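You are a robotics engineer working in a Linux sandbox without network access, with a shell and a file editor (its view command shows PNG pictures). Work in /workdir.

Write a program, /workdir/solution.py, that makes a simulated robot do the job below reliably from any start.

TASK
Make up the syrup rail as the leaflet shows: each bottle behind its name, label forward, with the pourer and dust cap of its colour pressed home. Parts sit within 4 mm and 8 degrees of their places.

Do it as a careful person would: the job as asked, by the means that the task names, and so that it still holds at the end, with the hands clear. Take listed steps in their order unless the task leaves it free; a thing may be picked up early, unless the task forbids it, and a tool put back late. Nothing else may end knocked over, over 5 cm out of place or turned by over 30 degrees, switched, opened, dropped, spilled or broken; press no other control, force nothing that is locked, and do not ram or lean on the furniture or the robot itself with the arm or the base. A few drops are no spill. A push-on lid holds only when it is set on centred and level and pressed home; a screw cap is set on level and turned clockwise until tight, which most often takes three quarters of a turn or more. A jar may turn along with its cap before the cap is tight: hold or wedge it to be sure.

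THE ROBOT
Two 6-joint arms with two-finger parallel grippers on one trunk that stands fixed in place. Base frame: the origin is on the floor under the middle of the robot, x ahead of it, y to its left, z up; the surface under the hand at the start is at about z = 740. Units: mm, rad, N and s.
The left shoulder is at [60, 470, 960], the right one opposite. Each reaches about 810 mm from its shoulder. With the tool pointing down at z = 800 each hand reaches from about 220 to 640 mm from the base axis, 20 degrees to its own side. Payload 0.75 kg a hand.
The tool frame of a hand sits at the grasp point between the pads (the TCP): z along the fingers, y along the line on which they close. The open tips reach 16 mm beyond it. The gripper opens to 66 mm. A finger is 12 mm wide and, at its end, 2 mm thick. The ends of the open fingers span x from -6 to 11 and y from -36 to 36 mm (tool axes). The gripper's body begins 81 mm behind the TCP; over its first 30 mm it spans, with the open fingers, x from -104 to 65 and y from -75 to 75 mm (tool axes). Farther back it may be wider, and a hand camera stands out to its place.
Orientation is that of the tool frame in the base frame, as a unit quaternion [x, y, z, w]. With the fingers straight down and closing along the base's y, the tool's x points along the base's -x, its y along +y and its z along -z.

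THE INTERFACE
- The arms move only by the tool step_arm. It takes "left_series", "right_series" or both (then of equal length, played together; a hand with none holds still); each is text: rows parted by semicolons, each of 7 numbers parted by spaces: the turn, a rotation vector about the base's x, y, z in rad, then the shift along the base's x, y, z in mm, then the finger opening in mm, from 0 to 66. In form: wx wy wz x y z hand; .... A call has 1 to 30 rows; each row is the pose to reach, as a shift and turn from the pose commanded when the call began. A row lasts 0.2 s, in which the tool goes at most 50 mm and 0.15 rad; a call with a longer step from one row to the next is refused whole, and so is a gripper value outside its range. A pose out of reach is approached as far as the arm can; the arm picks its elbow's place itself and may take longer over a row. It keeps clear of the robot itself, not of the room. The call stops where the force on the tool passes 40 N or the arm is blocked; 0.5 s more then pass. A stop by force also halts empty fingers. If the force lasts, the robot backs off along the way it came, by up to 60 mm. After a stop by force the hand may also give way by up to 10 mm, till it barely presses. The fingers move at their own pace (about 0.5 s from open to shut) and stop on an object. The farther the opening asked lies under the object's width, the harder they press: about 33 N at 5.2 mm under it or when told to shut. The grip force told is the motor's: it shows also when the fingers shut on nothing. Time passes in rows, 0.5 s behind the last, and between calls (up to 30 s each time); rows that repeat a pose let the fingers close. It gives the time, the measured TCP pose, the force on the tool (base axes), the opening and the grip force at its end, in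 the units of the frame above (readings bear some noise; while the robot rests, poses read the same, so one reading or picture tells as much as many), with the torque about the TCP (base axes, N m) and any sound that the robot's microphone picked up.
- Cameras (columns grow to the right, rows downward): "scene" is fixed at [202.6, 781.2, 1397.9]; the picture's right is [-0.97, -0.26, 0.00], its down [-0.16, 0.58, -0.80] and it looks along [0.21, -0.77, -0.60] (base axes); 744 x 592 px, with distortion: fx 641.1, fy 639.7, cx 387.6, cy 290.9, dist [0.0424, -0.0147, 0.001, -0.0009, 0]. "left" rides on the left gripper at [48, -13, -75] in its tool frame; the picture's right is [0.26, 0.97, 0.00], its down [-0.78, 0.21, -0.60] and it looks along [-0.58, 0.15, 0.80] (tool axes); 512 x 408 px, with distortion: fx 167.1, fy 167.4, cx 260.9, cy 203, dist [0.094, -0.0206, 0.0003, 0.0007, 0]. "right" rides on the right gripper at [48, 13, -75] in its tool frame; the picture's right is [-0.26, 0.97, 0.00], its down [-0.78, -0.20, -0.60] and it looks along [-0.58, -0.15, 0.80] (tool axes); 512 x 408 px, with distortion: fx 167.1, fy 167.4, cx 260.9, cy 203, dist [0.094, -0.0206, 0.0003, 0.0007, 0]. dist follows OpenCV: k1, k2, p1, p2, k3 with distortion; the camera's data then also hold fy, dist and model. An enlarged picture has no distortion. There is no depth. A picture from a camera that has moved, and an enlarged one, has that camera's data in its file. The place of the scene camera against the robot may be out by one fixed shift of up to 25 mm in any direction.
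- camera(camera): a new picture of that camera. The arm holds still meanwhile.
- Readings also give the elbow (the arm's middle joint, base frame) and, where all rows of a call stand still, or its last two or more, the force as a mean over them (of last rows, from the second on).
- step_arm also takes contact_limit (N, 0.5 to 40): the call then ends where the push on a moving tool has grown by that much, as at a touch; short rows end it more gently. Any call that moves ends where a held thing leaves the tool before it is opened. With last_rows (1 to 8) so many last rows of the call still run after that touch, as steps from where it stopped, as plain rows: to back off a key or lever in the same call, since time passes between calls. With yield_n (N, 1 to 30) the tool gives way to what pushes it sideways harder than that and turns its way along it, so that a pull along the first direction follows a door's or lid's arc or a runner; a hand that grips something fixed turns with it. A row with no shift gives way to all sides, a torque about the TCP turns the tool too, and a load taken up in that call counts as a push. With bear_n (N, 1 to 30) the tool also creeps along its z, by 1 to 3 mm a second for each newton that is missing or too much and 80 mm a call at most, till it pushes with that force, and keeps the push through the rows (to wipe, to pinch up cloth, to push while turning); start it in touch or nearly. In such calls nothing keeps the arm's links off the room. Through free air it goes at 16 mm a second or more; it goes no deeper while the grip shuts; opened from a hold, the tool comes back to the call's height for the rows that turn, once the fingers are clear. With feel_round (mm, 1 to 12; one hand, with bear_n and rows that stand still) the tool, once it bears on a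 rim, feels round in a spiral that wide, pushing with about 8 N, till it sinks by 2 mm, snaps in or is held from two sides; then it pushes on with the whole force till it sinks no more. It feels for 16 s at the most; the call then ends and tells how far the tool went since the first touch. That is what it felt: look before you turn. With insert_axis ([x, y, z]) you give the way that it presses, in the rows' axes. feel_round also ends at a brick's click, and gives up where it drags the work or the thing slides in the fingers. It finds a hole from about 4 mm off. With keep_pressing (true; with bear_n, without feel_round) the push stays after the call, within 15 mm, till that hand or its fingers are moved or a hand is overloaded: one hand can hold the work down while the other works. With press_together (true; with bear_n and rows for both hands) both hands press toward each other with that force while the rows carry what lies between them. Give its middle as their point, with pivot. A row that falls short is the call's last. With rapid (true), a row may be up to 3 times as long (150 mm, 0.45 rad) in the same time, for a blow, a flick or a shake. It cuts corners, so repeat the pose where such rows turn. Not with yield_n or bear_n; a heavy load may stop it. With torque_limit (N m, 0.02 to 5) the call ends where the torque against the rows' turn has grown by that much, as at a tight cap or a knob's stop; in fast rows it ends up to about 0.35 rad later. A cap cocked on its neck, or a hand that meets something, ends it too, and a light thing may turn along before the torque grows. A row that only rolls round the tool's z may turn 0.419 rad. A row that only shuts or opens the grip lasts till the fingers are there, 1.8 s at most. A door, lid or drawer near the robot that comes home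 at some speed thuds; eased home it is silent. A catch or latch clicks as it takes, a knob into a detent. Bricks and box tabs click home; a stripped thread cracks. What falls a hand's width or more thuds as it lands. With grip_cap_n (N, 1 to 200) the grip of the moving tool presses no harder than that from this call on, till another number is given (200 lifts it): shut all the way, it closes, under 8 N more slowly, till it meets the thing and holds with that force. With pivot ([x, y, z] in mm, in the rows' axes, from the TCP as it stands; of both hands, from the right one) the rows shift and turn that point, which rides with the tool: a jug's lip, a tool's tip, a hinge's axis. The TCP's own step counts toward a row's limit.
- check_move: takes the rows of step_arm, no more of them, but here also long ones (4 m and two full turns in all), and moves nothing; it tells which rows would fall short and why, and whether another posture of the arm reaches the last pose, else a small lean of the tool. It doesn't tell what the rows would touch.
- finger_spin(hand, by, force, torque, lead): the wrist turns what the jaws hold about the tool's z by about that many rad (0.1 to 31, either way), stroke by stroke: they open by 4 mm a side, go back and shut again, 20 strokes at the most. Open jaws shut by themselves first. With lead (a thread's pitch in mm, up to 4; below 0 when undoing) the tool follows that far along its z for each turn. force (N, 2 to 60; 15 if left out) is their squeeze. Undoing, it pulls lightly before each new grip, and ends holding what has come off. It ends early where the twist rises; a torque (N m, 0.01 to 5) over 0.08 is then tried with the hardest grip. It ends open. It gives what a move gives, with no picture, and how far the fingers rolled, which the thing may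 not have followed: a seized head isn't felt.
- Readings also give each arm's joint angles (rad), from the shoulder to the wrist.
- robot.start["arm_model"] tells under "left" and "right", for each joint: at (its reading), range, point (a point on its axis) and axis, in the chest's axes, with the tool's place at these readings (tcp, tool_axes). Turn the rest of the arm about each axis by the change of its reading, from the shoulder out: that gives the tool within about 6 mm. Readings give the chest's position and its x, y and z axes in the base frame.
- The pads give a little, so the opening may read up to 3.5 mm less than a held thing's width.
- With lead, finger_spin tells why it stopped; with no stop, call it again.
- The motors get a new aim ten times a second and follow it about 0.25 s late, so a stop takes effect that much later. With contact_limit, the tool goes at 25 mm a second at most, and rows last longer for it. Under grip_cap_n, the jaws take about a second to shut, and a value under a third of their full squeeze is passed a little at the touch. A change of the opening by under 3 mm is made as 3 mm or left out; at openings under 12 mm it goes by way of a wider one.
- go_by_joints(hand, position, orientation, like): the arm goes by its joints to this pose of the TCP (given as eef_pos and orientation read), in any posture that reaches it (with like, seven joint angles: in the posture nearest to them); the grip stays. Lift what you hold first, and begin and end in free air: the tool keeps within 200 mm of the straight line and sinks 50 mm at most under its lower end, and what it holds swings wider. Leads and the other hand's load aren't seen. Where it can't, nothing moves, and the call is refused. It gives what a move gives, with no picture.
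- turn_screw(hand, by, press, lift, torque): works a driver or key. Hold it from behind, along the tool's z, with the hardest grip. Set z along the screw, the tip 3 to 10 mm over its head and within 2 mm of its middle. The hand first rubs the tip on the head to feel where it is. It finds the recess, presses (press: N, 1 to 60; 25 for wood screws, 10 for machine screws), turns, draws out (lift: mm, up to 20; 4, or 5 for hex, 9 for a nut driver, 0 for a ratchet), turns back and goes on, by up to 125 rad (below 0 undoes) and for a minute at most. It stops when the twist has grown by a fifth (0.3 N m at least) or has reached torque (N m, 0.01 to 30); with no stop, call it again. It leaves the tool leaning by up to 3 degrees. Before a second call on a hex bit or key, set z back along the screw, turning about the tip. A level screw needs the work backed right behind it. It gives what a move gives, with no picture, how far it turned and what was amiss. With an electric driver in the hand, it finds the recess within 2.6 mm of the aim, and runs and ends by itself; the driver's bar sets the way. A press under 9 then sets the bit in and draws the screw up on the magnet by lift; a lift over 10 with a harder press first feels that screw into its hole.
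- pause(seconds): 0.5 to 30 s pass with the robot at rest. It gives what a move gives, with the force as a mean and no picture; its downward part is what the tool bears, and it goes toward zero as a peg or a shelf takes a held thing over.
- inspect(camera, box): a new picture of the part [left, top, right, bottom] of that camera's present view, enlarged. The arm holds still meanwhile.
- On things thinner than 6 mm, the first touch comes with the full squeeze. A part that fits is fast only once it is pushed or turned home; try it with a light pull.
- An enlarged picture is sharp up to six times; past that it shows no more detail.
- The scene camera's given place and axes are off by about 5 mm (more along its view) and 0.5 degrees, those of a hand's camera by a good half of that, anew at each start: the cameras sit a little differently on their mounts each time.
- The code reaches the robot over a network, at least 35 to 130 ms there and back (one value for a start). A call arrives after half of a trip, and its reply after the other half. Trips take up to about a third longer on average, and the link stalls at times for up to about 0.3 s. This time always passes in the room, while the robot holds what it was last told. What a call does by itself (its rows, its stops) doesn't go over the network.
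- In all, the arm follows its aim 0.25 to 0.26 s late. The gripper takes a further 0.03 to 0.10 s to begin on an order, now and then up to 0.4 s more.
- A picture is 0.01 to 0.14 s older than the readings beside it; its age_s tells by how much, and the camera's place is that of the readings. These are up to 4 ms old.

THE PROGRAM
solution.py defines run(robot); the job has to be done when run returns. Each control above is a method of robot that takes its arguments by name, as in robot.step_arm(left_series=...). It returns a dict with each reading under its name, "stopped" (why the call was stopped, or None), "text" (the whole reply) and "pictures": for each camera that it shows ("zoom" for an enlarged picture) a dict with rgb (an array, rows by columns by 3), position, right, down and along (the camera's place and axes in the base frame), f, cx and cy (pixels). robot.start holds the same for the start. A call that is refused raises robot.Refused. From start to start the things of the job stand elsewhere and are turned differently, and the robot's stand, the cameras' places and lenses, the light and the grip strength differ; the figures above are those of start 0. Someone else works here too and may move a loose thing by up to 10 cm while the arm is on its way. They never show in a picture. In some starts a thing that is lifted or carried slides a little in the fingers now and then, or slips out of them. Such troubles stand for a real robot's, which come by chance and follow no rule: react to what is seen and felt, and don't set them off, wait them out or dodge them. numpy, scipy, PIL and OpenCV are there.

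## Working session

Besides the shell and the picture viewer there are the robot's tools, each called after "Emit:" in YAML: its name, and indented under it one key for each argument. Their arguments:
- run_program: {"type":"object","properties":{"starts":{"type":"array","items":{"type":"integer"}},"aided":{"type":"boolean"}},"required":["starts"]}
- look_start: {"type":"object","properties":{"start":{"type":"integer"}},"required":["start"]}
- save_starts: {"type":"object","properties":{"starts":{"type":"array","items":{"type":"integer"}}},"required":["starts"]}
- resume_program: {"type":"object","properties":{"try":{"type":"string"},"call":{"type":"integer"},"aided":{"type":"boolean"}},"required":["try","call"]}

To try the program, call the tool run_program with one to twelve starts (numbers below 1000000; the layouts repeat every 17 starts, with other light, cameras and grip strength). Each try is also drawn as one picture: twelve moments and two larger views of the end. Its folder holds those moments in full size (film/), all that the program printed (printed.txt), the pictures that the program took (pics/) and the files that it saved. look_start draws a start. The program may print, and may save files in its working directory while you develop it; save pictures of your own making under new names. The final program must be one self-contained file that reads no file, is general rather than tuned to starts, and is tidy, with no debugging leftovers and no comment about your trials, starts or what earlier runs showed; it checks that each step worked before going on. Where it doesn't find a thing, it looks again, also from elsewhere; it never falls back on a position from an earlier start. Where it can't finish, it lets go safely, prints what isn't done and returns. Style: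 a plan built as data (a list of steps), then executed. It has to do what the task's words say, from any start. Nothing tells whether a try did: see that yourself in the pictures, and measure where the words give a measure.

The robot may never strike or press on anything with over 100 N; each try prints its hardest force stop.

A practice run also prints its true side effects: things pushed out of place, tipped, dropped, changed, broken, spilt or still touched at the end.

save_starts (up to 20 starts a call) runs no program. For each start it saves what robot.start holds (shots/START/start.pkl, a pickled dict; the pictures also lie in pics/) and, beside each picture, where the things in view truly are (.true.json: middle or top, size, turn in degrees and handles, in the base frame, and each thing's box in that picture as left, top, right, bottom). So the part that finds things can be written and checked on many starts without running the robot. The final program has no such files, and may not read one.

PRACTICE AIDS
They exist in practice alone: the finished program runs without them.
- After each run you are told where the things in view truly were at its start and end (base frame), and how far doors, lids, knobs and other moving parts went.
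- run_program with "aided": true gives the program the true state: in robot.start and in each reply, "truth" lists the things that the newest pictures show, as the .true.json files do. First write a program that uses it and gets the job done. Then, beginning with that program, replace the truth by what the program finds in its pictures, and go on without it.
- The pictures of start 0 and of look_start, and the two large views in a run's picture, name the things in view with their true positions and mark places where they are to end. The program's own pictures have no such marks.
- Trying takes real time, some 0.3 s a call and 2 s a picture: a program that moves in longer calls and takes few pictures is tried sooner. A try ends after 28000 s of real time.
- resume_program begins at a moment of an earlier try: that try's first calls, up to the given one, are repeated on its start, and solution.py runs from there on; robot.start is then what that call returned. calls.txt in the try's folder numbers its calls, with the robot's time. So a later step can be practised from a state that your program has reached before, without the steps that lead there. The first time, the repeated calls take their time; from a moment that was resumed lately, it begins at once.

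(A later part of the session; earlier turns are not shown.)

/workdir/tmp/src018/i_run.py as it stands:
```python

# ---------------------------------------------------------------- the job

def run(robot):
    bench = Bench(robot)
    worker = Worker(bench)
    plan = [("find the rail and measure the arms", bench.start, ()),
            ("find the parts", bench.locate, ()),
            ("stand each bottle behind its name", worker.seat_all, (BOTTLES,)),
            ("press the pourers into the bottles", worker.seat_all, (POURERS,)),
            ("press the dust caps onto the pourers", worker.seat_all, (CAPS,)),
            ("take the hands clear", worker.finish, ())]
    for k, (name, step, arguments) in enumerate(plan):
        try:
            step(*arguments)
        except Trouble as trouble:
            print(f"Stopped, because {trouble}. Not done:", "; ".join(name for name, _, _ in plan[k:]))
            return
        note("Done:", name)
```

```bash
cd /workdir; cat src/c_view.py src/d_arm.py
```

```text
# ---------------------------------------------------------------- pictures

HUES = {"green": 2.15, "yellow": 0.82, "red": -0.02, "purple": -1.55, "blue": -2.48}
PALEST = {"green": 0.05, "yellow": 0.12, "red": 0.17, "purple": 0.05, "blue": 0.05}
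EDGES = np.array([(0, 1, 0), (1, 1, 0.25), (0, 0, 0.7), (1, 2, 0), (0, 4, 1.2), (0, 1, 0.6)])
CHROMA = np.float32([[1, -0.5, -0.5], [0, 0.866, -0.866], [0, 0, 0]])


def chroma(rgb, hue):
    return rgb @ np.float32(level(hue) @ CHROMA)


def tinted(rgb, colour):
    along, across = chroma(rgb, HUES[colour]), chroma(rgb, HUES[colour] + np.pi / 2)
    return (along > np.maximum(PALEST[colour], 0.22 * rgb.max(-1))) & (np.abs(across) < 0.3 * along)


def darkness(rgb):
    return np.clip((0.58 - rgb.min(-1)) / 0.15, -1, 1)


def camera_pose(picture):
    u, _, v = np.linalg.svd(np.array([picture[k] for k in ("right", "down", "along")], float).T)
    return frame(picture["position"], u @ v)


class View:
    """A picture in shares of the table's white, with its camera's pose and what blocks its sight."""

    def __init__(self, picture, pose, white):
        self.rgb = cv2.GaussianBlur(picture["rgb"] / np.float32(white), (0, 0), 0.7)
        self.pose, self.size = pose, np.array(self.rgb.shape[1::-1])
        self.focal = np.array([picture["f"], picture.get("fy", picture["f"])])
        self.centre = np.array([picture["cx"], picture["cy"]])
        self.lens = picture.get("dist")
        self.blind, self.stacks = np.zeros(self.rgb.shape[:2], bool), {}

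    @property
    def eye(self):
        return self.pose[:3, 3]

    def bent(self, x, y):
        if self.lens is None:
            return np.stack([x, y], -1)
        k1, k2, p1, p2, k3 = self.lens
        r2 = np.minimum(x * x + y * y, 3.6)
        gain = 1 + r2 * (k1 + r2 * (k2 + r2 * k3))
        return np.stack([x * gain + 2 * p1 * x * y + p2 * (r2 + 2 * x * x),
                         y * gain + 2 * p2 * x * y + p1 * (r2 + 2 * y * y)], -1)

    def pixels(self, points):
        local = (np.asarray(points, float) - self.eye) @ self.pose[:3, :3]
        depth = np.maximum(local[..., 2], 1e-2)
        return self.bent(local[..., 0] / depth, local[..., 1] / depth) * self.focal + self.centre

    def rays(self, pixels):
        flat = wanted = (np.asarray(pixels, float) - self.centre) / self.focal
        for _ in range(10):
            flat = flat + 0.85 * (wanted - self.bent(flat[..., 0], flat[..., 1]))
        return unit(np.insert(flat, 2, 1.0, axis=-1) @ self.pose[:3, :3].T)

    def ground(self, pixels, height):
        rays = self.rays(pixels)
        return self.eye + rays * ((height - self.eye[2]) / np.minimum(rays[..., 2:], -1e-3))

    def at(self, image, pixels):
        """The nearest values of an image, zero outside it."""
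        index = np.clip(pixels + 0.5, 0, self.size - 1).astype(int)
        within = (pixels > 1).all(-1) & (pixels < self.size - 2).all(-1)
        values = image[index[..., 1], index[..., 0]]
        return values * within.reshape(within.shape + (1,) * (image.ndim - 2))

    def paint(self, shape, pose, look=None, grow=0):
        mask = np.zeros(self.rgb.shape[:2], np.uint8)
        for hull in shape.hulls(look):
            points = apply(pose, hull)
            if self.lens is not None and len(points) < 20:
                shares = np.linspace(0, 1, 6)[:, None, None, None]
                points = (points[:, None] * shares + points * (1 - shares)).reshape(-1, 3)
            points = points[(points - self.eye) @ self.pose[:3, 2] > 3]
            if len(points) > 2:
                corners = cv2.convexHull((np.clip(self.pixels(points), -4e3, 4e3) * 8).astype(np.int32))
                cv2.fillConvexPoly(mask, corners, 1, shift=3)
                if grow:
                    cv2.polylines(mask, [corners], True, 1, 2 * grow, shift=3)
        return mask > 0

    def hidden(self, things, grow=2):
        """Where the fingers or any of these things lie in the picture, with a rim of grow mm."""
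        return np.any([self.blind] + [self.paint(thing.shape, thing.pose, grow=int(1 + grow * self.scale(thing.middle)))
                                      for thing in things], 0)

    def scale(self, point):
        """Pixels for each mm at a point."""
        return self.focal[0] / max(norm(point - self.eye), 60)

    def faces(self, point):
        return unit(point - self.eye) @ self.pose[:3, 2] > 0.4

    def layers(self, colour):
        """Darkness, the strength of a colour (of brass if none is given), and three tones."""
        if colour not in self.stacks:
            self.stacks[colour] = np.dstack([-self.rgb.min(2), chroma(self.rgb, HUES[colour or "yellow"]), np.sqrt(self.rgb)])
        return self.stacks[colour]

    def trace(self, shape, pose, sunk=-np.inf):
        """The outline above the height sunk: points in the room and in the picture, normals and looks."""
        rows = shape.outline(apply(inverse(pose), self.eye))
        rows = rows[rows[:, 2] > sunk]
        points = apply(pose, rows[:, :3])
        pixels = self.pixels(points)
        along, out = (self.pixels(points + 0.1 * rows[:, k:k + 3] @ pose[:3, :3].T) - pixels
                      for k in (3, 6))
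        normals = unit(along[:, ::-1] * [1, -1])
        normals *= np.where((normals * out).sum(1) < 0, -1, 1)[:, None]
        return points, pixels, normals, rows[:, 9].astype(int)

    def slopes(self, points, normals, middle):
        """By how many pixels an outline moves outward for each mm of shift and each rad of turn about middle."""
        moves = self.pixels(points[:, None] + 0.01 * np.eye(3)) - self.pixels(points)[:, None]
        slopes = 100 * (moves * normals[:, None]).sum(2)
        return np.c_[slopes, np.cross(points - middle, slopes)]


class Fit:
    """A shape laid onto the edges in a picture, by a search about a guess and then by least squares.

    spread: how far the shift (mm) and the turn (rad) may lie from the guess, along the given axes.
    """

    def __init__(self, view, shape, guess, spread, colour=None, search=0.0, blind=False, sunk=-np.inf, axes=np.eye(3)):
        self.view, self.shape, self.pose, self.guess, self.sunk = view, shape, guess, guess, sunk
        self.open = ~(view.blind | blind)
        axes = np.kron(np.eye(2), axes)
        self.prior = axes / np.repeat(spread, 6 // len(spread)) ** 2 @ axes.T
        self.seen = self.match = 0.0
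        self.weight = self.prior
        middle = apply(guess, shape.middle)
        if not view.faces(middle):
            points, pixels, _, _ = view.trace(shape, guess, sunk)
            if not view.at(self.open, pixels).any():
                return
            middle = points[view.at(self.open, pixels)].mean(0)
        self.near, self.slack = view.scale(middle) > 1.2, max(1.2, 0.25 * view.scale(middle))
        self.layers, sight = view.layers(colour), middle - view.eye
        self.close_in(2.5 * self.search(sight, search / norm(sight)) if search else 0.0)

    def close_in(self, reach):
        for length in np.geomspace(max(reach, 4 * self.slack), 1.6 * self.slack, 6):
            self.settle(length)

    def move(self, change):
        middle = apply(self.pose, self.shape.middle)
        self.pose = frame(middle + change[:3], rot(change[3:])) @ shifted(self.pose, -middle)

    def polished(self):
        """The best of this fit and of others that start from poses scattered about it."""
        best, scatter = self, np.linalg.inv(self.prior + np.diag([0.3] * 3 + [150] * 3))
        for change in np.random.default_rng(0).multivariate_normal(np.zeros(6), scatter, 30):
            if not 0.15 < best.match < 0.8:
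                break
            other = copy.copy(best)
            other.move(change)
            other.close_in(0)
            if other.match > best.match + 0.02:
                best = other
        return best

    def trace(self, pose):
        """The outline; from afar, without the fine edges of shiny things."""
        outline = self.view.trace(self.shape, pose, self.sunk)
        return [column[(outline[3] != SHINY) | self.near] for column in outline]

    def strength(self, looks, drops):
        """How strong edges are: by the drop in their look's layer or, from near by, by any change of tone."""
        layer, gain, any_edge = EDGES[looks].T
        own = drops[:, np.arange(len(looks)), layer.astype(int)]
        return np.maximum(gain * own, self.near * any_edge * norm(drops[..., 2:]))

    def search(self, sight, angle):
        """Tries turns about the eye and other distances; gives the step between tries in pixels."""
        view, best = self.view, -1.0
        span = norm(view.pixels(view.eye + sight + unit(np.cross(sight, view.pose[:3, 1])) * norm(sight) * angle)
                    - view.pixels(view.eye + sight))
        count = int(np.clip(span / 1.5, 2, 12))
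        step = span / count
        soft = cv2.GaussianBlur(self.layers, (0, 0), max(0.5 * step, 0.7))
        slopes = np.stack([cv2.Sobel(soft, -1, k, 1 - k, ksize=1, scale=-max(step, 1.5) / 2) for k in (1, 0)], -1)
        across = unit(np.cross(sight, view.pose[:3, 1]))
        steps = np.linspace(-angle, angle, 2 * count + 1)
        turns = rot((steps[:, None, None] * across + steps[:, None] * np.cross(unit(sight), across)).reshape(-1, 3))
        rolls = (0,) if self.prior[5, 5] > 1000 or isinstance(self.shape, Turned) else (-0.06, -0.03, 0, 0.03, 0.06)
        middle = view.eye + sight
        for roll, farther in itertools.product(rolls, np.clip(angle, 0, 0.06) * np.array([0, -0.7, 0.7])):
            pose = frame(middle + sight * farther, rot(unit(sight) * roll)) @ shifted(self.guess, -middle)
            points, _, normals, looks = (a[::max(1, len(a) // 120)] for a in self.trace(pose))
            pixels = view.pixels(view.eye + (points - view.eye) @ np.swapaxes(turns, 1, 2))
            index = np.clip(pixels + 0.5, 0, view.size - 1).astype(int)
            strength = self.strength(looks, np.einsum("tplk,pk->tpl", slopes[index[..., 1], index[..., 0]], normals))
            scores = (strength / (strength + 0.08) * view.at(self.open, pixels)).sum(1) / max(len(points), 1)
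            if scores.max() > best:
                best = scores.max()
                self.pose = frame(view.eye, turns[scores.argmax()]) @ shifted(pose, -view.eye)
        return step

    def settle(self, length):
        """Finds each edge within length pixels of the outline and moves the shape to them."""
        view = self.view
        points, pixels, normals, looks = self.trace(self.pose)
        shown = view.at(self.open, pixels + normals * 2) & view.at(self.open, pixels - normals * 2)
        self.seen = shown.sum() / max(len(shown), 1)
        if shown.sum() < 8:
            self.match = 0.0
            return
        points, pixels, normals, looks = (a[shown] for a in (points, pixels, normals, looks))
        steps = np.arange(-length - 1.5, length + 1.6, 0.5)
        grids = [np.float32(pixels + aside * normals[:, ::-1] * [1, -1] + steps[:, None, None] * normals) for aside in (-1.5, 0, 1.5)]
        values = sum(cv2.remap(self.layers, grid, None, cv2.INTER_LINEAR, borderMode=cv2.BORDER_REPLICATE) for grid in grids) / 3
        strength, steps = self.strength(looks, values[:-4] - values[4:]).T, steps[2:-2]
        peak = np.clip((strength * np.exp(-0.5 * (steps / length) ** 2)).argmax(1), 1, len(steps) - 2)
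        a, b, c = (strength[np.arange(len(peak)), peak + k] for k in (-1, 0, 1))
        misses = steps[peak] + 0.5 * np.clip(0.5 * (a - c) / np.minimum(a - 2 * b + c, -1e-6), -1, 1)
        trust = (np.maximum(b, 0) / (np.maximum(b, 0) + 0.04)) ** 2 * (b + 0.1 * np.abs(b) >= np.maximum(a, c))
        middle = apply(self.pose, self.shape.middle)
        slopes = view.slopes(points, normals, middle)
        off = np.r_[middle - apply(self.guess, self.shape.middle), rotvec(self.pose[:3, :3] @ self.guess[:3, :3].T)]
        change = np.zeros(6)
        for _ in range(6):
            weights = trust / (1 + ((misses - slopes @ change) / (length / 2.5)) ** 2) ** 2
            self.weight = (slopes.T * weights) @ slopes + self.prior
            change = np.linalg.solve(self.weight, (slopes.T * weights) @ misses - self.prior @ off)
        self.move(change)
        self.match = np.mean((trust > 0.25) & (np.abs(misses - slopes @ change) < self.slack))
        self.last = points, pixels, normals, looks, misses - slopes @ change, trust  #dev


def best_of(fits):
    """The first of some fits, or another that is clearly better; polished."""
    return max(fits, key=lambda fit: fit.match + 0.05 * (fit is fits[0])).polished()

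# ---------------------------------------------------------------- arms

STIFFNESS = np.array([200.0, 265.0, 227.0, 55.0, 115.0, 10.0])


class Trouble(Exception):
    """A step that did not go as it should."""


class Hopeless(Exception):
    """A step that is not worth another try."""


def straight(hand, start, goal):
    """Joint angles along the straight way between two tool poses."""
    count = int(max(norm(goal[:3, 3] - start[:3, 3]) / 15, norm(rotvec(goal[:3, :3] @ start[:3, :3].T)) / 0.1)) + 1
    path = solve(hand, between(start, goal, np.arange(count + 1) / count))
    if not usable(path[1:], -0.06).all() or np.abs(np.diff(path, axis=0)).max() > 1:
        raise Trouble("the straight way is out of reach")
    return path[1:]


class Arm:
    """One arm with its camera. Angles and poses are true ones: readings plus measured offsets.

    part is what its fingers hold, and held is that part's pose in the tool's frame.
    """

    def __init__(self, robot, hand):
        self.robot, self.hand, self.offsets = robot, hand, np.zeros(6)
        self.opening, self.load, self.cast, self.sounds = 66.0, 0.0, np.ones(3), ""
        self.part = self.held = None
        self.learned, self.doubts = np.zeros((2, 6)), np.tile(np.diag([0.004, 0.002]) ** 2, (6, 1, 1))
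        self.read(robot.start)
        self.aim = self.reading + self.lead(self.reading, 0)
        self.wide = robot.start["pictures"][hand]
        self.mount = inverse(self.tool) @ camera_pose(self.wide)

    @property
    def joints(self):
        return self.reading + self.offsets

    @property
    def tool(self):
        return forward(self.hand, self.joints)

    @property
    def balls(self):
        """Balls that fill the hand and what it holds."""
        if self.part is None:
            return hand_balls(self.hand, self.opening)
        return np.vstack([hand_balls(self.hand, self.gap), part_balls(self.part.shape, self.held)])

    def read(self, reply):
        """Takes the joint angles from a reply, sharpened by its finer reading of the tool."""
        hand = self.hand
        q = np.delete(reply[hand + "_joint angles"], 2).astype(float)
        tool, points, axes = chain(hand, q)
        turned = Rotation.from_quat(reply[hand + "_orientation"]).as_matrix() @ tool[:3, :3].T
        slopes = np.c_[np.cross(axes, tool[:3, 3] - points) / 0.12, axes / 0.0008].T
        miss = np.r_[(reply[hand + "_eef_pos"] - tool[:3, 3]) / 0.12, rotvec(turned) / 0.0008]
        self.reading = q + np.linalg.solve(slopes.T @ slopes + np.eye(6) / 0.0006 ** 2, slopes.T @ miss)
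        self.gap, self.force = reply[hand + "_finger_gap"], np.array(reply[hand + "_force"], float)
        self.stopped = reply.get("stopped")
        self.sounds += str(reply.get("heard", ""))

    def call(self, control, **arguments):
        try:
            return getattr(self.robot, control)(**arguments)
        except self.robot.Refused as refusal:
            raise Trouble(f"{control} was refused: {refusal}") from None

    def lead(self, q, direction, push=0.0):
        """How far the command has to lie ahead of each joint: for weight, friction and a push down."""
        tool, points, _ = chain(self.hand, q)
        wrist = levers(self.hand, q, points[..., 3, :], -UP)
        hand = levers(self.hand, q, tool[..., :3, 3], -UP) - wrist
        sag = wrist * [0, 0.048, 0.023, 0, 0, 0] + hand * [0, 0.008, 0.010, 0.04, 0.019, 0]
        friction = np.array([2.2, 8.3, 7.3, 2.2, 4.4, 2.2]) / 1000 + np.abs(wrist) * [0, 0.022, 0, 0, 0, 0]
        bias, extra = self.learned
        return np.maximum(friction + extra, 0) * direction + bias - sag + (wrist + hand) * (push - self.load) / STIFFNESS

    def rows_between(self, a, b, length, angle):
        tools = forward(self.hand, a + np.linspace(0, 1, 9)[:, None] * (b - a))
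        shift = norm(np.diff(tools[:, :3, 3], axis=0)).max()
        spin = norm(rotvec(tools[1:, :3, :3] @ np.swapaxes(tools[:-1, :3, :3], 1, 2))).max()
        n = int(max(8 * shift / length, 8 * spin / angle, np.abs(b - a).max() / 0.2)) + 1
        return a + np.arange(1, n + 1)[:, None] / n * (b - a)

    def send(self, commands, **options):
        """Plays joint commands as rows of step_arm; gives the reason if they were stopped."""
        commands = np.vstack([self.rows_between(a, b, 47, 0.14)
                              for a, b in zip(np.vstack([self.aim, commands]), commands)])
        for first in range(0, len(commands), 30):
            part = commands[first:first + 30]
            origin, tools = forward(self.hand, self.aim), forward(self.hand, part)
            rows = np.c_[rotvec(tools[:, :3, :3] @ origin[:3, :3].T), tools[:, :3, 3] - origin[:3, 3],
                         np.full(len(part), self.opening)]
            series = ";".join(" ".join(f"{v:.5f}" for v in row) for row in rows)
            self.read(self.call("step_arm", **{self.hand + "_series": series}, **options))
            self.aim = part[-1]
            if self.stopped or np.abs(self.reading - self.aim).max() > 0.2:
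                self.aim = self.reading + self.lead(self.reading, 0)
                return self.stopped or "it fell short"
        return None

    def follow(self, path, pace=32.0, free=True, ease=False, **options):
        """Goes through a list of joint angles at about pace mm a row; free, it touches nothing."""
        start, commands = self.reading, [self.aim]
        path = np.vstack([start, np.asarray(path) - self.offsets])
        for a, b in zip(path, path[1:]):
            direction = np.clip((b - a) / 0.0015, -1, 1)
            rows = self.rows_between(a, b, pace, min(pace / 290, 0.11))
            commands += list(rows + self.lead(rows, direction))
        last, rest = commands[-1], commands[-2] - commands[-1]
        shares = 0.6 ** np.arange(1, 12 if ease else 2)
        tail = [last + rest * share for share in shares if np.abs(rest).max() * share > 0.0007]
        stopped = self.send(commands[1:-1] + tail + [last, last, path[-1] + self.lead(path[-1], 0)], **options)
        if stopped:
            raise Trouble(f"the {self.hand} arm stopped: {stopped}")
        if free:
            self.learn(path[-1] - self.reading, direction, norm(self.reading - start))

    def learn(self, misses, direction, way):
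        """Corrects each joint's bias and friction by how far it missed its goal: a Kalman filter."""
        self.doubts += np.diag([0.0004 + 0.004 * min(way, 0.7), 0.0003 + 0.001 * min(way, 0.7)]) ** 2
        for k in np.flatnonzero(np.abs(direction) == 1):
            slope = np.array([1, direction[k]])
            gain = self.doubts[k] @ slope / (slope @ self.doubts[k] @ slope + 0.002 ** 2)
            self.learned[:, k] += gain * np.clip(misses[k], -0.012, 0.012)
            self.doubts[k] -= np.outer(gain, slope @ self.doubts[k])

    def bear(self, goal, forces):
        """Aims at a pose while pushing straight down with one force after the other."""
        q = solve(self.hand, goal) - self.offsets
        direction = np.sign(solve(self.hand, shifted(goal, -UP)) - self.offsets - q)
        return self.send([q + self.lead(q, direction, force) for force in forces])

    def move(self, goal, within=None, pace=16.0, **options):
        """Goes straight to a pose; with within, it eases in and corrects until its tip is that near."""
        tip = np.zeros(3) if self.part is None else self.held[:3, 3]
        for _ in range(4 if within else 1):
            self.follow(straight(self.hand, self.tool, goal), pace, ease=bool(within), **options)
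            if not within or norm((apply(self.tool, tip) - apply(goal, tip)) * [1, 1, 0.5]) < within:
                break

    def grip(self, opening, **options):
        self.opening = opening
        self.send(np.tile(self.aim, (3, 1)), **options)
        return self.gap

    def look(self, points=None):
        """A picture from the hand, enlarged to hold the given points if there are any."""
        if points is None:
            picture = self.call("camera", camera=self.hand)["pictures"][self.hand]
        else:
            wide = self.view(self.wide, self.tool)
            pixels = np.clip(wide.pixels(points), 0, wide.size)
            low, high = pixels.min(0), pixels.max(0)
            half = wide.size * np.clip(((high - low) / wide.size).max(), 1 / 6, 0.98) / 2
            middle = np.clip((low + high) / 2, half, wide.size - half)
            box = [int(round(v)) for v in np.r_[middle - half, middle + half]]
            picture = self.call("inspect", camera=self.hand, box=box)["pictures"]["zoom"]
        bright = np.percentile((picture["rgb"][::4, ::4] / self.cast).min(2), 90)
        return self.view(picture, self.tool, self.cast * max(bright, 130))

    def view(self, picture, tool, white=1):
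        view = View(picture, tool @ self.mount, white)
        view.blind = view.paint(Fingers(self.gap), tool, grow=int(3 + view.focal[0] / 150))
        return view

    def balance(self):
        """Takes the camera's colour cast from the white table."""
        view = self.look()
        pixels = view.pixels(FIELD[30:110:2, 80:250:2] + UP * TABLE)
        colours = view.at(view.rgb, pixels)[view.at(~view.blind, pixels)]
        white = self.cast * np.median(colours[colours.min(1) >= np.median(colours.min(1))], 0)
        self.cast = white / white.mean()

    def find_fingers(self):
        """How well the fingers' edges were found, and where they say that the camera sits."""
        fingers = Fingers(self.gap)
        view = self.look(apply(self.tool, np.vstack(fingers.sides([(14, 14, -8), (-14, 0, -8), (0, 0, 30)]))))
        view.blind[:] = False
        fit = Fit(view, fingers, self.tool, (6, 0.0003), search=8)
        return fit.match, inverse(fit.pose) @ view.pose


def calibrate(arms, sightings, rail):
    """Joint offsets, camera tilts and the rail's pose that best explain the rail's sightings."""

    def unpack(x):
        return (frame(rail[:3, 3] + [x[0], x[1], 0], turn(2, x[2]) @ rail[:3, :3]),
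                dict(zip(HANDS, x[3:].reshape(2, 9))))

    def misses(x):
        pose, errors = unpack(x)
        result = [x[3:] / np.tile([0.01, 0.01, 0.01, 0.03, 0.03, 0.04, 0.005, 0.005, 0.005], 2), x[:3] / [300, 300, 1]]
        for hand, reading, seen, root in sightings:
            camera = forward(hand, reading + errors[hand][:6]) @ frame(0 * UP, rot(errors[hand][6:])) @ arms[hand].mount
            found = camera @ seen
            result.append(root @ np.r_[apply(found, RAIL.middle) - apply(pose, RAIL.middle), rotvec(found[:3, :3] @ pose[:3, :3].T)])
        return np.concatenate(result)

    x = least_squares(misses, np.zeros(21), loss="soft_l1", x_scale=np.r_[1, 1, [0.003] * 19]).x
    return unpack(x)


def sighting(hand, reading, fit):
    """What calibrate needs of a fit of the rail: its doubt includes the play in the arm."""
    lever = np.cross(np.eye(3), apply(fit.pose, RAIL.middle) - fit.view.eye).T
    play = np.block([[np.eye(3) * 0.7, lever * 0.006], [np.zeros((3, 3)), np.eye(3) * 0.006]])
    doubt = np.linalg.inv(fit.weight) + play @ play.T
    return hand, reading, inverse(fit.view.pose) @ fit.pose, np.linalg.inv(np.linalg.cholesky(doubt))
```

```bash
cd /workdir; cat src/g_bench.py src/i_run.py
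```

```text
# ---------------------------------------------------------------- the bench

PARK = (300, 500, 1080, 0.0, 0.1)
LOOKOUTS = [(410, 110, 1040, -0.2, 0.0), (470, 330, 1040, -1.2, 0.0), (540, 470, 1040, -1.9, 0.0),
            (540, 370, 1040, 0.1, 0.0), (450, 140, 1040, 1.3, 0.0), (310, 250, 1040, 0.0, 0.0)]
LOOKOUT_SHIFTS = [(0, 0, 0, 0, 0), (-40, 60, -20, 0.5, 0.2), (30, -40, -10, -0.4, 0.25)]
RAIL_VIEWS = [(-40, 110, 985, -0.6, 0.4), (-60, 0, 975, -0.3, 0.75), (-110, 40, 1000, -1.2, 0.5),
              (-150, 60, 975, -0.1, 1.0), (-90, 200, 1000, -1.5, 0.35)]
UNSEEN = ((200, -800, 700), (1100, 800, 890))
HEADINGS = np.arange(24) * np.pi / 12


def posture(hand, x, y, z, yaw, tilt, about=(0, 0)):
    """Joint angles for a pose given for the left hand, mirrored for the right."""
    k = -SIDE[hand]
    return solve(hand, frame([about[0] + x, about[1] + k * y, z], tool_axes(k * yaw, tilt)))


class Bench:
    """What is known of the things on the table, and the arms that look at them."""

    def __init__(self, robot):
        self.arms = {hand: Arm(robot, hand) for hand in HANDS}
        self.rail, self.block = Thing("rail", RAIL), Thing("pourer block", BLOCK)
        self.leaflet = Thing("leaflet", LEAFLET)
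        self.top, self.zones, self.views, self.parts, self.active = None, [], [], [], None
        facing = turn(2, -np.pi / 2)
        self.holes = {BOTTLES: [Place(frame(hole - UP * RAIL.depth, facing), self.rail, RAIL.depth, RAIL.depth) for hole in RAIL.holes],
                      POURERS: [Place(frame(hole - UP * BLOCK.depth), self.block, BLOCK.depth, 19.5) for hole in BLOCK.holes],
                      CAPS: []}
        for colour, well in zip(SYRUPS, self.holes[BOTTLES]):
            bottle = Part(BOTTLES, colour, Place(well.local, self.rail, well.sink, well.sunk))
            pourer = Part(POURERS, colour, Place(frame(UP * 120), bottle, 20, 19.5))
            self.parts += [bottle, pourer, Part(CAPS, colour, Place(frame(UP * 40), pourer, 28))]

    def things(self, *but):
        return [thing for thing in [self.rail, self.block, self.leaflet] + self.parts
                if thing.pose is not None and thing not in but]

    def missing(self, kind):
        return [part for part in self.parts if part.kind is kind and not part.sure]

    def space(self, hand, *but):
        unseen = not self.rail.sure or any(part not in but for part in self.missing(BOTTLES))
        return Space(hand, self.things(*but), self.zones + [UNSEEN] * unseen)

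    # ---- going about

    def travel(self, arm, goal):
        """Takes an arm to a posture by a clear way, with the other arm parked; an open bottle goes slowly."""
        self.park(self.arms[HANDS[arm.hand == "left"]])
        part, self.active = arm.part, arm
        bottle = part is not None and part.kind is BOTTLES
        upright = arm.held[:3, 2] if bottle and part.upright else None
        arm.follow(self.space(arm.hand, part).route(arm.joints, goal, arm.balls, upright), 14 if bottle else 32)

    def park(self, arm):
        goal = posture(arm.hand, *PARK)
        if np.abs(arm.joints - goal).max() > 0.15:
            arm.follow(self.space(arm.hand).route(arm.joints, goal, arm.balls))

    def free(self, arm, q, margin=15):
        return usable(q) and self.space(arm.hand, arm.part).room(q[None], arm.balls)[0] > margin

    def face(self, point, side=None, reach=150, but=()):
        """Brings a hand to where its camera sees a point freely, if need be from one side; gives its arm."""
        tools = backed(frame(point, tool_axes(HEADINGS[:, None], [0, 0.3, 0.6, 0.9])).reshape(-1, 4, 4), reach)
        best = (np.inf, None, None)
        for hand, arm in self.arms.items():
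            q = solve(hand, tools)
            q = q[usable(q, 0.05)]
            if not len(q):
                continue
            sights = (forward(hand, q) @ arm.mount)[:, :3, 3] - point
            rays = point + UP * 10 + sights[:, None] * np.linspace(0.15, 0.9, 12)[:, None]
            blocked = np.maximum(18 - Space(hand, self.things(*but), []).distance(rays).min(1), 0)
            costs = (np.abs(q - arm.joints).max(1) + 0.2 * blocked + 1.5 * (np.abs(arm.joints - posture(hand, *PARK)).max() < 0.15)
                     + 4 * np.abs(unit(sights)[:, 2] - (0.85 if side is None else 0.7)))
            if side is not None:
                costs += 5 * np.abs(wrap(heading(sights) - side))
            costs[self.space(hand).room(q, hand_balls(hand, 66)) < 22] = np.inf
            if costs.min() < best[0]:
                best = (costs.min(), arm, q[costs.argmin()])
        _, arm, q = best
        if arm is not None:
            arm.opening = 66
            self.travel(arm, q)
        return arm

    def tour(self, shift):
        views = []
        for hand, arm in self.arms.items():
            arm.opening = 66
            for lookout in LOOKOUTS:
                q = posture(hand, *np.add(lookout, shift))
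                if self.free(arm, q):
                    self.travel(arm, q)
                    views.append(arm.look())
        return views

    # ---- the first look

    def start(self):
        """Looks over the table with both hands and measures how the arms and cameras are off."""
        shots = []
        for arm in self.arms.values():
            self.park(arm)
        for hand, arm in self.arms.items():
            mounts = []
            for shift in LOOKOUT_SHIFTS:
                for k, lookout in enumerate(LOOKOUTS):
                    arm.opening = 34 + 7 * (k % 3)
                    self.travel(arm, posture(hand, *np.add(lookout, shift)))
                    if not mounts:
                        arm.balance()
                    mounts.append(arm.find_fingers())
                    arm.grip(66)
                    shots.append((arm, arm.reading, arm.look()))
                    if self.rail.pose is None:
                        self.rail.pose = find_holder([shots[-1][2]], RAIL, (), 0.8)
                if self.rail.pose is not None:
                    break
            else:
                raise Trouble("the rail was not found")
            arm.mount[:3, 3] = np.median([pose[:3, 3] for _, pose in sorted(mounts, key=lambda m: -m[0])[:4]], 0)
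            arm.opening = 20
            for lookout in RAIL_VIEWS:
                q = posture(hand, *lookout, about=self.rail.pose[:2, 3])
                if self.free(arm, q):
                    self.travel(arm, q)
                    shots.append((arm, arm.reading, arm.look()))
        self.calibrate(shots)
        self.views = [view for _, _, view in shots]
        self.top = find_top(self.views, self.rail.pose)
        self.leaflet.pose = find_leaflet(self.views, self.rail.pose)
        self.rail.sure = self.leaflet.sure = True
        (front, right, _), (_, left, _) = FIELD[self.top > 0].min(0), FIELD[self.top > 0].max(0)
        self.zones = [((front + 520, -1200, 700), (1400, 1200, 1600)), ((0, left + 40, 700), (1400, 1200, 900)),
                      ((0, -1200, 700), (1400, right - 40, 900))]

    def calibrate(self, shots):
        sightings = []
        for arm, reading, view in shots:
            view.pose = forward(arm.hand, reading) @ arm.mount
            fit = Fit(view, RAIL, self.rail.pose, (40, 0.1), search=50)
            if fit.match > 0.75 and fit.seen > 0.3:
                sightings.append(sighting(arm.hand, reading, fit))
        self.rail.pose, errors = calibrate(self.arms, sightings, self.rail.pose)
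        for hand, arm in self.arms.items():
            arm.offsets = errors[hand][:6]
            arm.mount = frame(0 * UP, rot(errors[hand][6:])) @ arm.mount
        for arm, reading, view in shots:
            view.pose = forward(arm.hand, reading + arm.offsets) @ arm.mount

    # ---- finding what is missing

    def lost(self):
        return [thing for thing in [self.rail, self.block] + self.parts if not thing.sure and thing.searches < 2]

    def locate(self):
        """Finds every thing that is not surely placed: near where it was, then from more and more lookouts."""
        for part in self.lost():
            if isinstance(part, Part) and part.pose is not None:
                self.look_again(part)
        for shift in [None] + LOOKOUT_SHIFTS:
            if not self.lost():
                return
            views, self.views = self.views or (self.look_around(self.lost()) if shift is None else self.tour(shift)), []
            if views:
                self.find_holders(views)
                self.find_bottles(views)
                for colour, point in self.colours_by_side(views):
                    self.identify([part for part in self.missing(POURERS) + self.missing(CAPS) if part.colour == colour],
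                                  point + UP * 15, 150)
        for thing in self.lost():
            thing.searches += 1

    def look_again(self, part):
        """Looks for a lost part in the hole or on the part over which it was last seen."""
        for place in self.rests(part, part.pose[:3, 3]):
            probe = Thing("", part.shape, place.pose)
            arm = place.base is not None and not part.sure and self.face(probe.middle, None, 110 + part.shape.length / 2, [part])
            if arm:
                view = arm.look(probe.envelope(20))
                before = [other for other in self.known() if isinstance(other, Part) and other is not place.base
                          and norm(other.middle - view.eye) < norm(probe.middle - view.eye)]
                fit = Fit(view, part.shape, place.pose, (5, 0.02), part.colour, 10, view.hidden(before), place.sunk).polished()
                note("again", part.name, round(fit.match, 2), fit=fit)
                if fit.match > 0.65 and fit.seen > 0.4:
                    part.rest(place, fit.pose)
                    part.doubt = np.pi

    def look_around(self, lost):
        views = []
        for thing in [thing for thing in lost if thing.pose is not None][:3]:
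            for side in (2.0, np.pi, -2.0):
                arm = self.face(np.r_[thing.middle[:2], TABLE + 40], side, 230, lost)
                views += [arm.look()] if arm else []
        return views

    def known(self, *but):
        return [thing for thing in self.things(*but) if thing.sure]

    def find_holders(self, views):
        for holder, least in ((self.rail, 0.7), (self.block, 0.6)):
            load = [part for part in self.parts if self.carrier(part) is holder]
            pose = None if holder.sure else find_holder(views, holder.shape, self.known(*load), least)
            if pose is not None:
                for part in load:
                    part.pose = pose @ inverse(holder.pose) @ part.pose
                holder.pose, holder.sure = pose, True

    def carrier(self, part):
        base = part.place and part.place.base
        return self.carrier(base) if isinstance(base, Part) else base

    def stack(self, part):
        """The part and those that sit on it."""
        above = [other for other in self.parts if other.place is not None and other.place.base is part]
        return [part] + [thing for other in above for thing in self.stack(other)]

    def vacant(self, kind, part=None):
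        """The holes of the rail or the block that hold no other part."""
        return [place for place in self.holes[kind] if place.base.sure and all(
            norm(other.pose[:3, 3] - place.pose[:3, 3]) > 20 for other in self.known(part) if isinstance(other, Part))]

    def rests(self, part, point):
        """The ways in which a part may be resting near a point."""
        places = [place for place in self.vacant(part.kind, part) if norm(place.pose[:2, 3] - point[:2]) < 25]
        if part.kind is not BOTTLES and part.home.base.seated and norm(part.home.pose[:2, 3] - point[:2]) < 25:
            places.append(part.home)
        yaws = np.r_[HEADINGS, HEADINGS + np.pi / 24] if part.kind is BOTTLES else HEADINGS
        return places or [part.kind.standing(point)] + [part.kind.lying(point, yaw) for yaw in yaws]

    def find_bottles(self, views):
        if not self.missing(BOTTLES):
            return
        known, found = self.known(), []
        guesses = [Thing("", BOTTLE, self.rests(self.missing(BOTTLES)[0], point)[0].pose)
                   for point in bottle_guesses(views, known, self.top)]
        for guess in guesses:
            others = [thing for thing in guesses + known if thing is not guess and thing.shape is BOTTLE]
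            fits = [Fit(view, BOTTLE, guess.pose, (10, 10, 2, 0.01, 0.01, 0.01), search=14, blind=view.hidden(others))
                    for view in views if norm(view.eye - guess.middle) < 650]
            fits = [fit for fit in fits if fit.match > 0.75 and fit.seen > 0.4]
            if len(fits) >= 2 + (len(views) > 8):
                guess.pose = frame(np.r_[agreed(fits)[:2], guess.pose[2, 3]])
                found.append((guess, fits))
        found.sort(key=lambda entry: -max(read_label(entry[1], colour)[0] for colour in HUES))
        for k, (guess, fits) in enumerate(found):
            self.name_bottle(guess, fits, [other for other, _ in found[k + 1:]])
        for part in self.missing(BOTTLES):
            for point in peaks(blurred(from_above(views, 25, darkness, self.known(), self.top)[0], 14), 0.5, 90)[:2]:
                if not part.sure and on_field(self.top, point) > 30:
                    self.identify([part], point + UP * 25, 260)

    def name_bottle(self, guess, fits, others):
        """Tells a bottle by its label, from further sides where none shows; the last one needs no label."""
        for side in (0, 0.9, -0.9, None):
            wanted = self.missing(BOTTLES)
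            if not wanted:
                return
            (amount, yaw, doubt), part = max(((read_label(fits, part.colour), part) for part in wanted), key=lambda entry: entry[0])
            if amount > 3 or (len(wanted) == 1 and not others):
                pose = guess.pose @ frame(0 * UP, turn(2, yaw))
                part.rest(self.rests(part, pose[:3, 3])[0], pose)
                part.doubt = doubt
                return
            arm = side is not None and self.face(guess.middle, yaw + side, 200)
            if arm:
                view = arm.look(guess.envelope(20))
                fit = Fit(view, BOTTLE, guess.pose, (6, 6, 2, 0.01, 0.01, 0.01), search=10)
                fits = fits + [fit] * (fit.match > 0.5)

    def colours_by_side(self, views):
        """Pairs of a colour that is missing and the spots where it shows, from right to left."""
        spots = []
        for colour in {part.colour for part in self.missing(POURERS) + self.missing(CAPS)}:
            without = [thing for thing in self.known(self.block) if thing.shape in (RAIL, BOTTLE, LEAFLET) or thing.colour == colour]
            layers = from_above(views, (10, 28), lambda rgb: tinted(rgb, colour), without, self.top)
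            points = peaks(np.maximum(*(blurred(layer, 5) for layer in layers)), 0.12, 40)[:4]
            spots += [(rank > 1, point[1], colour, point) for rank, point in enumerate(points)]
        return [spot[2:] for spot in sorted(spots, key=lambda spot: spot[:2])]

    def identify(self, parts, point, reach):
        """Takes a close look at a point, and places that of the parts which shows there."""
        arm = parts and self.face(point, reach=reach, but=parts + [self.block])
        if not arm:
            return
        view = arm.look(point + np.array(list(itertools.product((-0.25, 0.25), repeat=3))) * reach)
        blind = view.hidden([thing for thing in self.known(self.block, self.leaflet)
                             if thing.shape in (RAIL, BOTTLE) or thing.colour == parts[0].colour])
        results = [(*recognise(view, part, self.rests(part, point), blind), part) for part in parts]
        if max(result[0] for result in results) < 0.08:
            results += [(*recognise(view, part, part.kind.askew(point), blind, True), part) for part in parts]
        score, place, pose, part = max(results, key=lambda result: result[0])
        note("identify", part.name, round(score, 2), len(results), view=view, shapes=[(part.shape, pose)] if place else [])
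        if score > 0:
            part.rest(place, pose)
            part.doubt = np.pi

    def glance(self, arm):
        """Checks in a wide picture that the loose things in view still stand where they stood."""
        view = arm.look()
        moved = [thing for thing in self.known(self.leaflet)
                 if view.faces(thing.middle) and norm(thing.middle - view.eye) < 450 and self.gone(view, thing)]
        for thing in moved:
            note("gone", thing.name, view=view, shapes=[(thing.shape, thing.pose)])
            thing.sure = False
        if moved:
            raise Trouble("this is not where it was: " + ", ".join(thing.name for thing in moved))

    def gone(self, view, thing):
        """Whether a picture shows that a thing that rested on the table has left its spot."""
        if isinstance(thing, Part) and thing.place.base is not None:
            return False
        distance = norm(thing.middle - view.eye) + 30 if isinstance(thing, Part) else np.inf
        blind = view.hidden([part for part in self.things(thing)
                             if isinstance(part, Part) and norm(part.middle - view.eye) < distance], 5)
        if thing.shape not in (POURER, CAP):
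            fit = Fit(view, thing.shape, thing.pose, (5, 0.01), search=7, blind=blind)
            return fit.seen > 0.5 and (fit.match < 0.45 or norm(fit.pose[:2, 3] - thing.pose[:2, 3]) > 15)
        around = view.paint(thing.shape, thing.pose, TINT, int(1 + 6 * view.scale(thing.middle)))
        area = view.paint(thing.shape, thing.pose, TINT).sum()
        in_sight = view.at(~blind, view.pixels(thing.envelope(8))).all() and area > 30
        return in_sight and (tinted(view.rgb, thing.colour) & around).sum() < 0.2 * area

# ---------------------------------------------------------------- the job

PATIENCE = 16


def attempt(worker, step, arguments):
    """Does a step of the plan, and takes it up again after each trouble; tells whether it got done."""
    for _ in range(PATIENCE):
        try:
            step(*arguments)
            return True
        except Trouble as trouble:
            print(f"Trouble: {trouble}.")
            note("TROUBLE", trouble)
            worker.recover()
        except Hopeless as reason:
            print(f"Giving up: {reason}.")
            break
    return False


def run(robot):
    bench = Bench(robot)
    worker = Worker(bench)
    plan = [("find the rail and measure the arms", bench.start, ()),
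            ("stand each bottle behind its name", worker.seat_all, (BOTTLES,)),
            ("press the pourers into the bottles", worker.seat_all, (POURERS,)),
            ("press the dust caps onto the pourers", worker.seat_all, (CAPS,)),
            ("look the rail over", worker.review, ()),
            ("take the hands clear", worker.clear, ())]
    for k, (name, step, arguments) in enumerate(plan):
        if not attempt(worker, step, arguments):
            attempt(worker, worker.clear, ())
            print("Not done:", "; ".join(name for name, _, _ in plan[k:-1]))
            print("Not in place:", ", ".join(part.name for part in bench.parts if not part.seated))
            return
        print("Done:", name)
```

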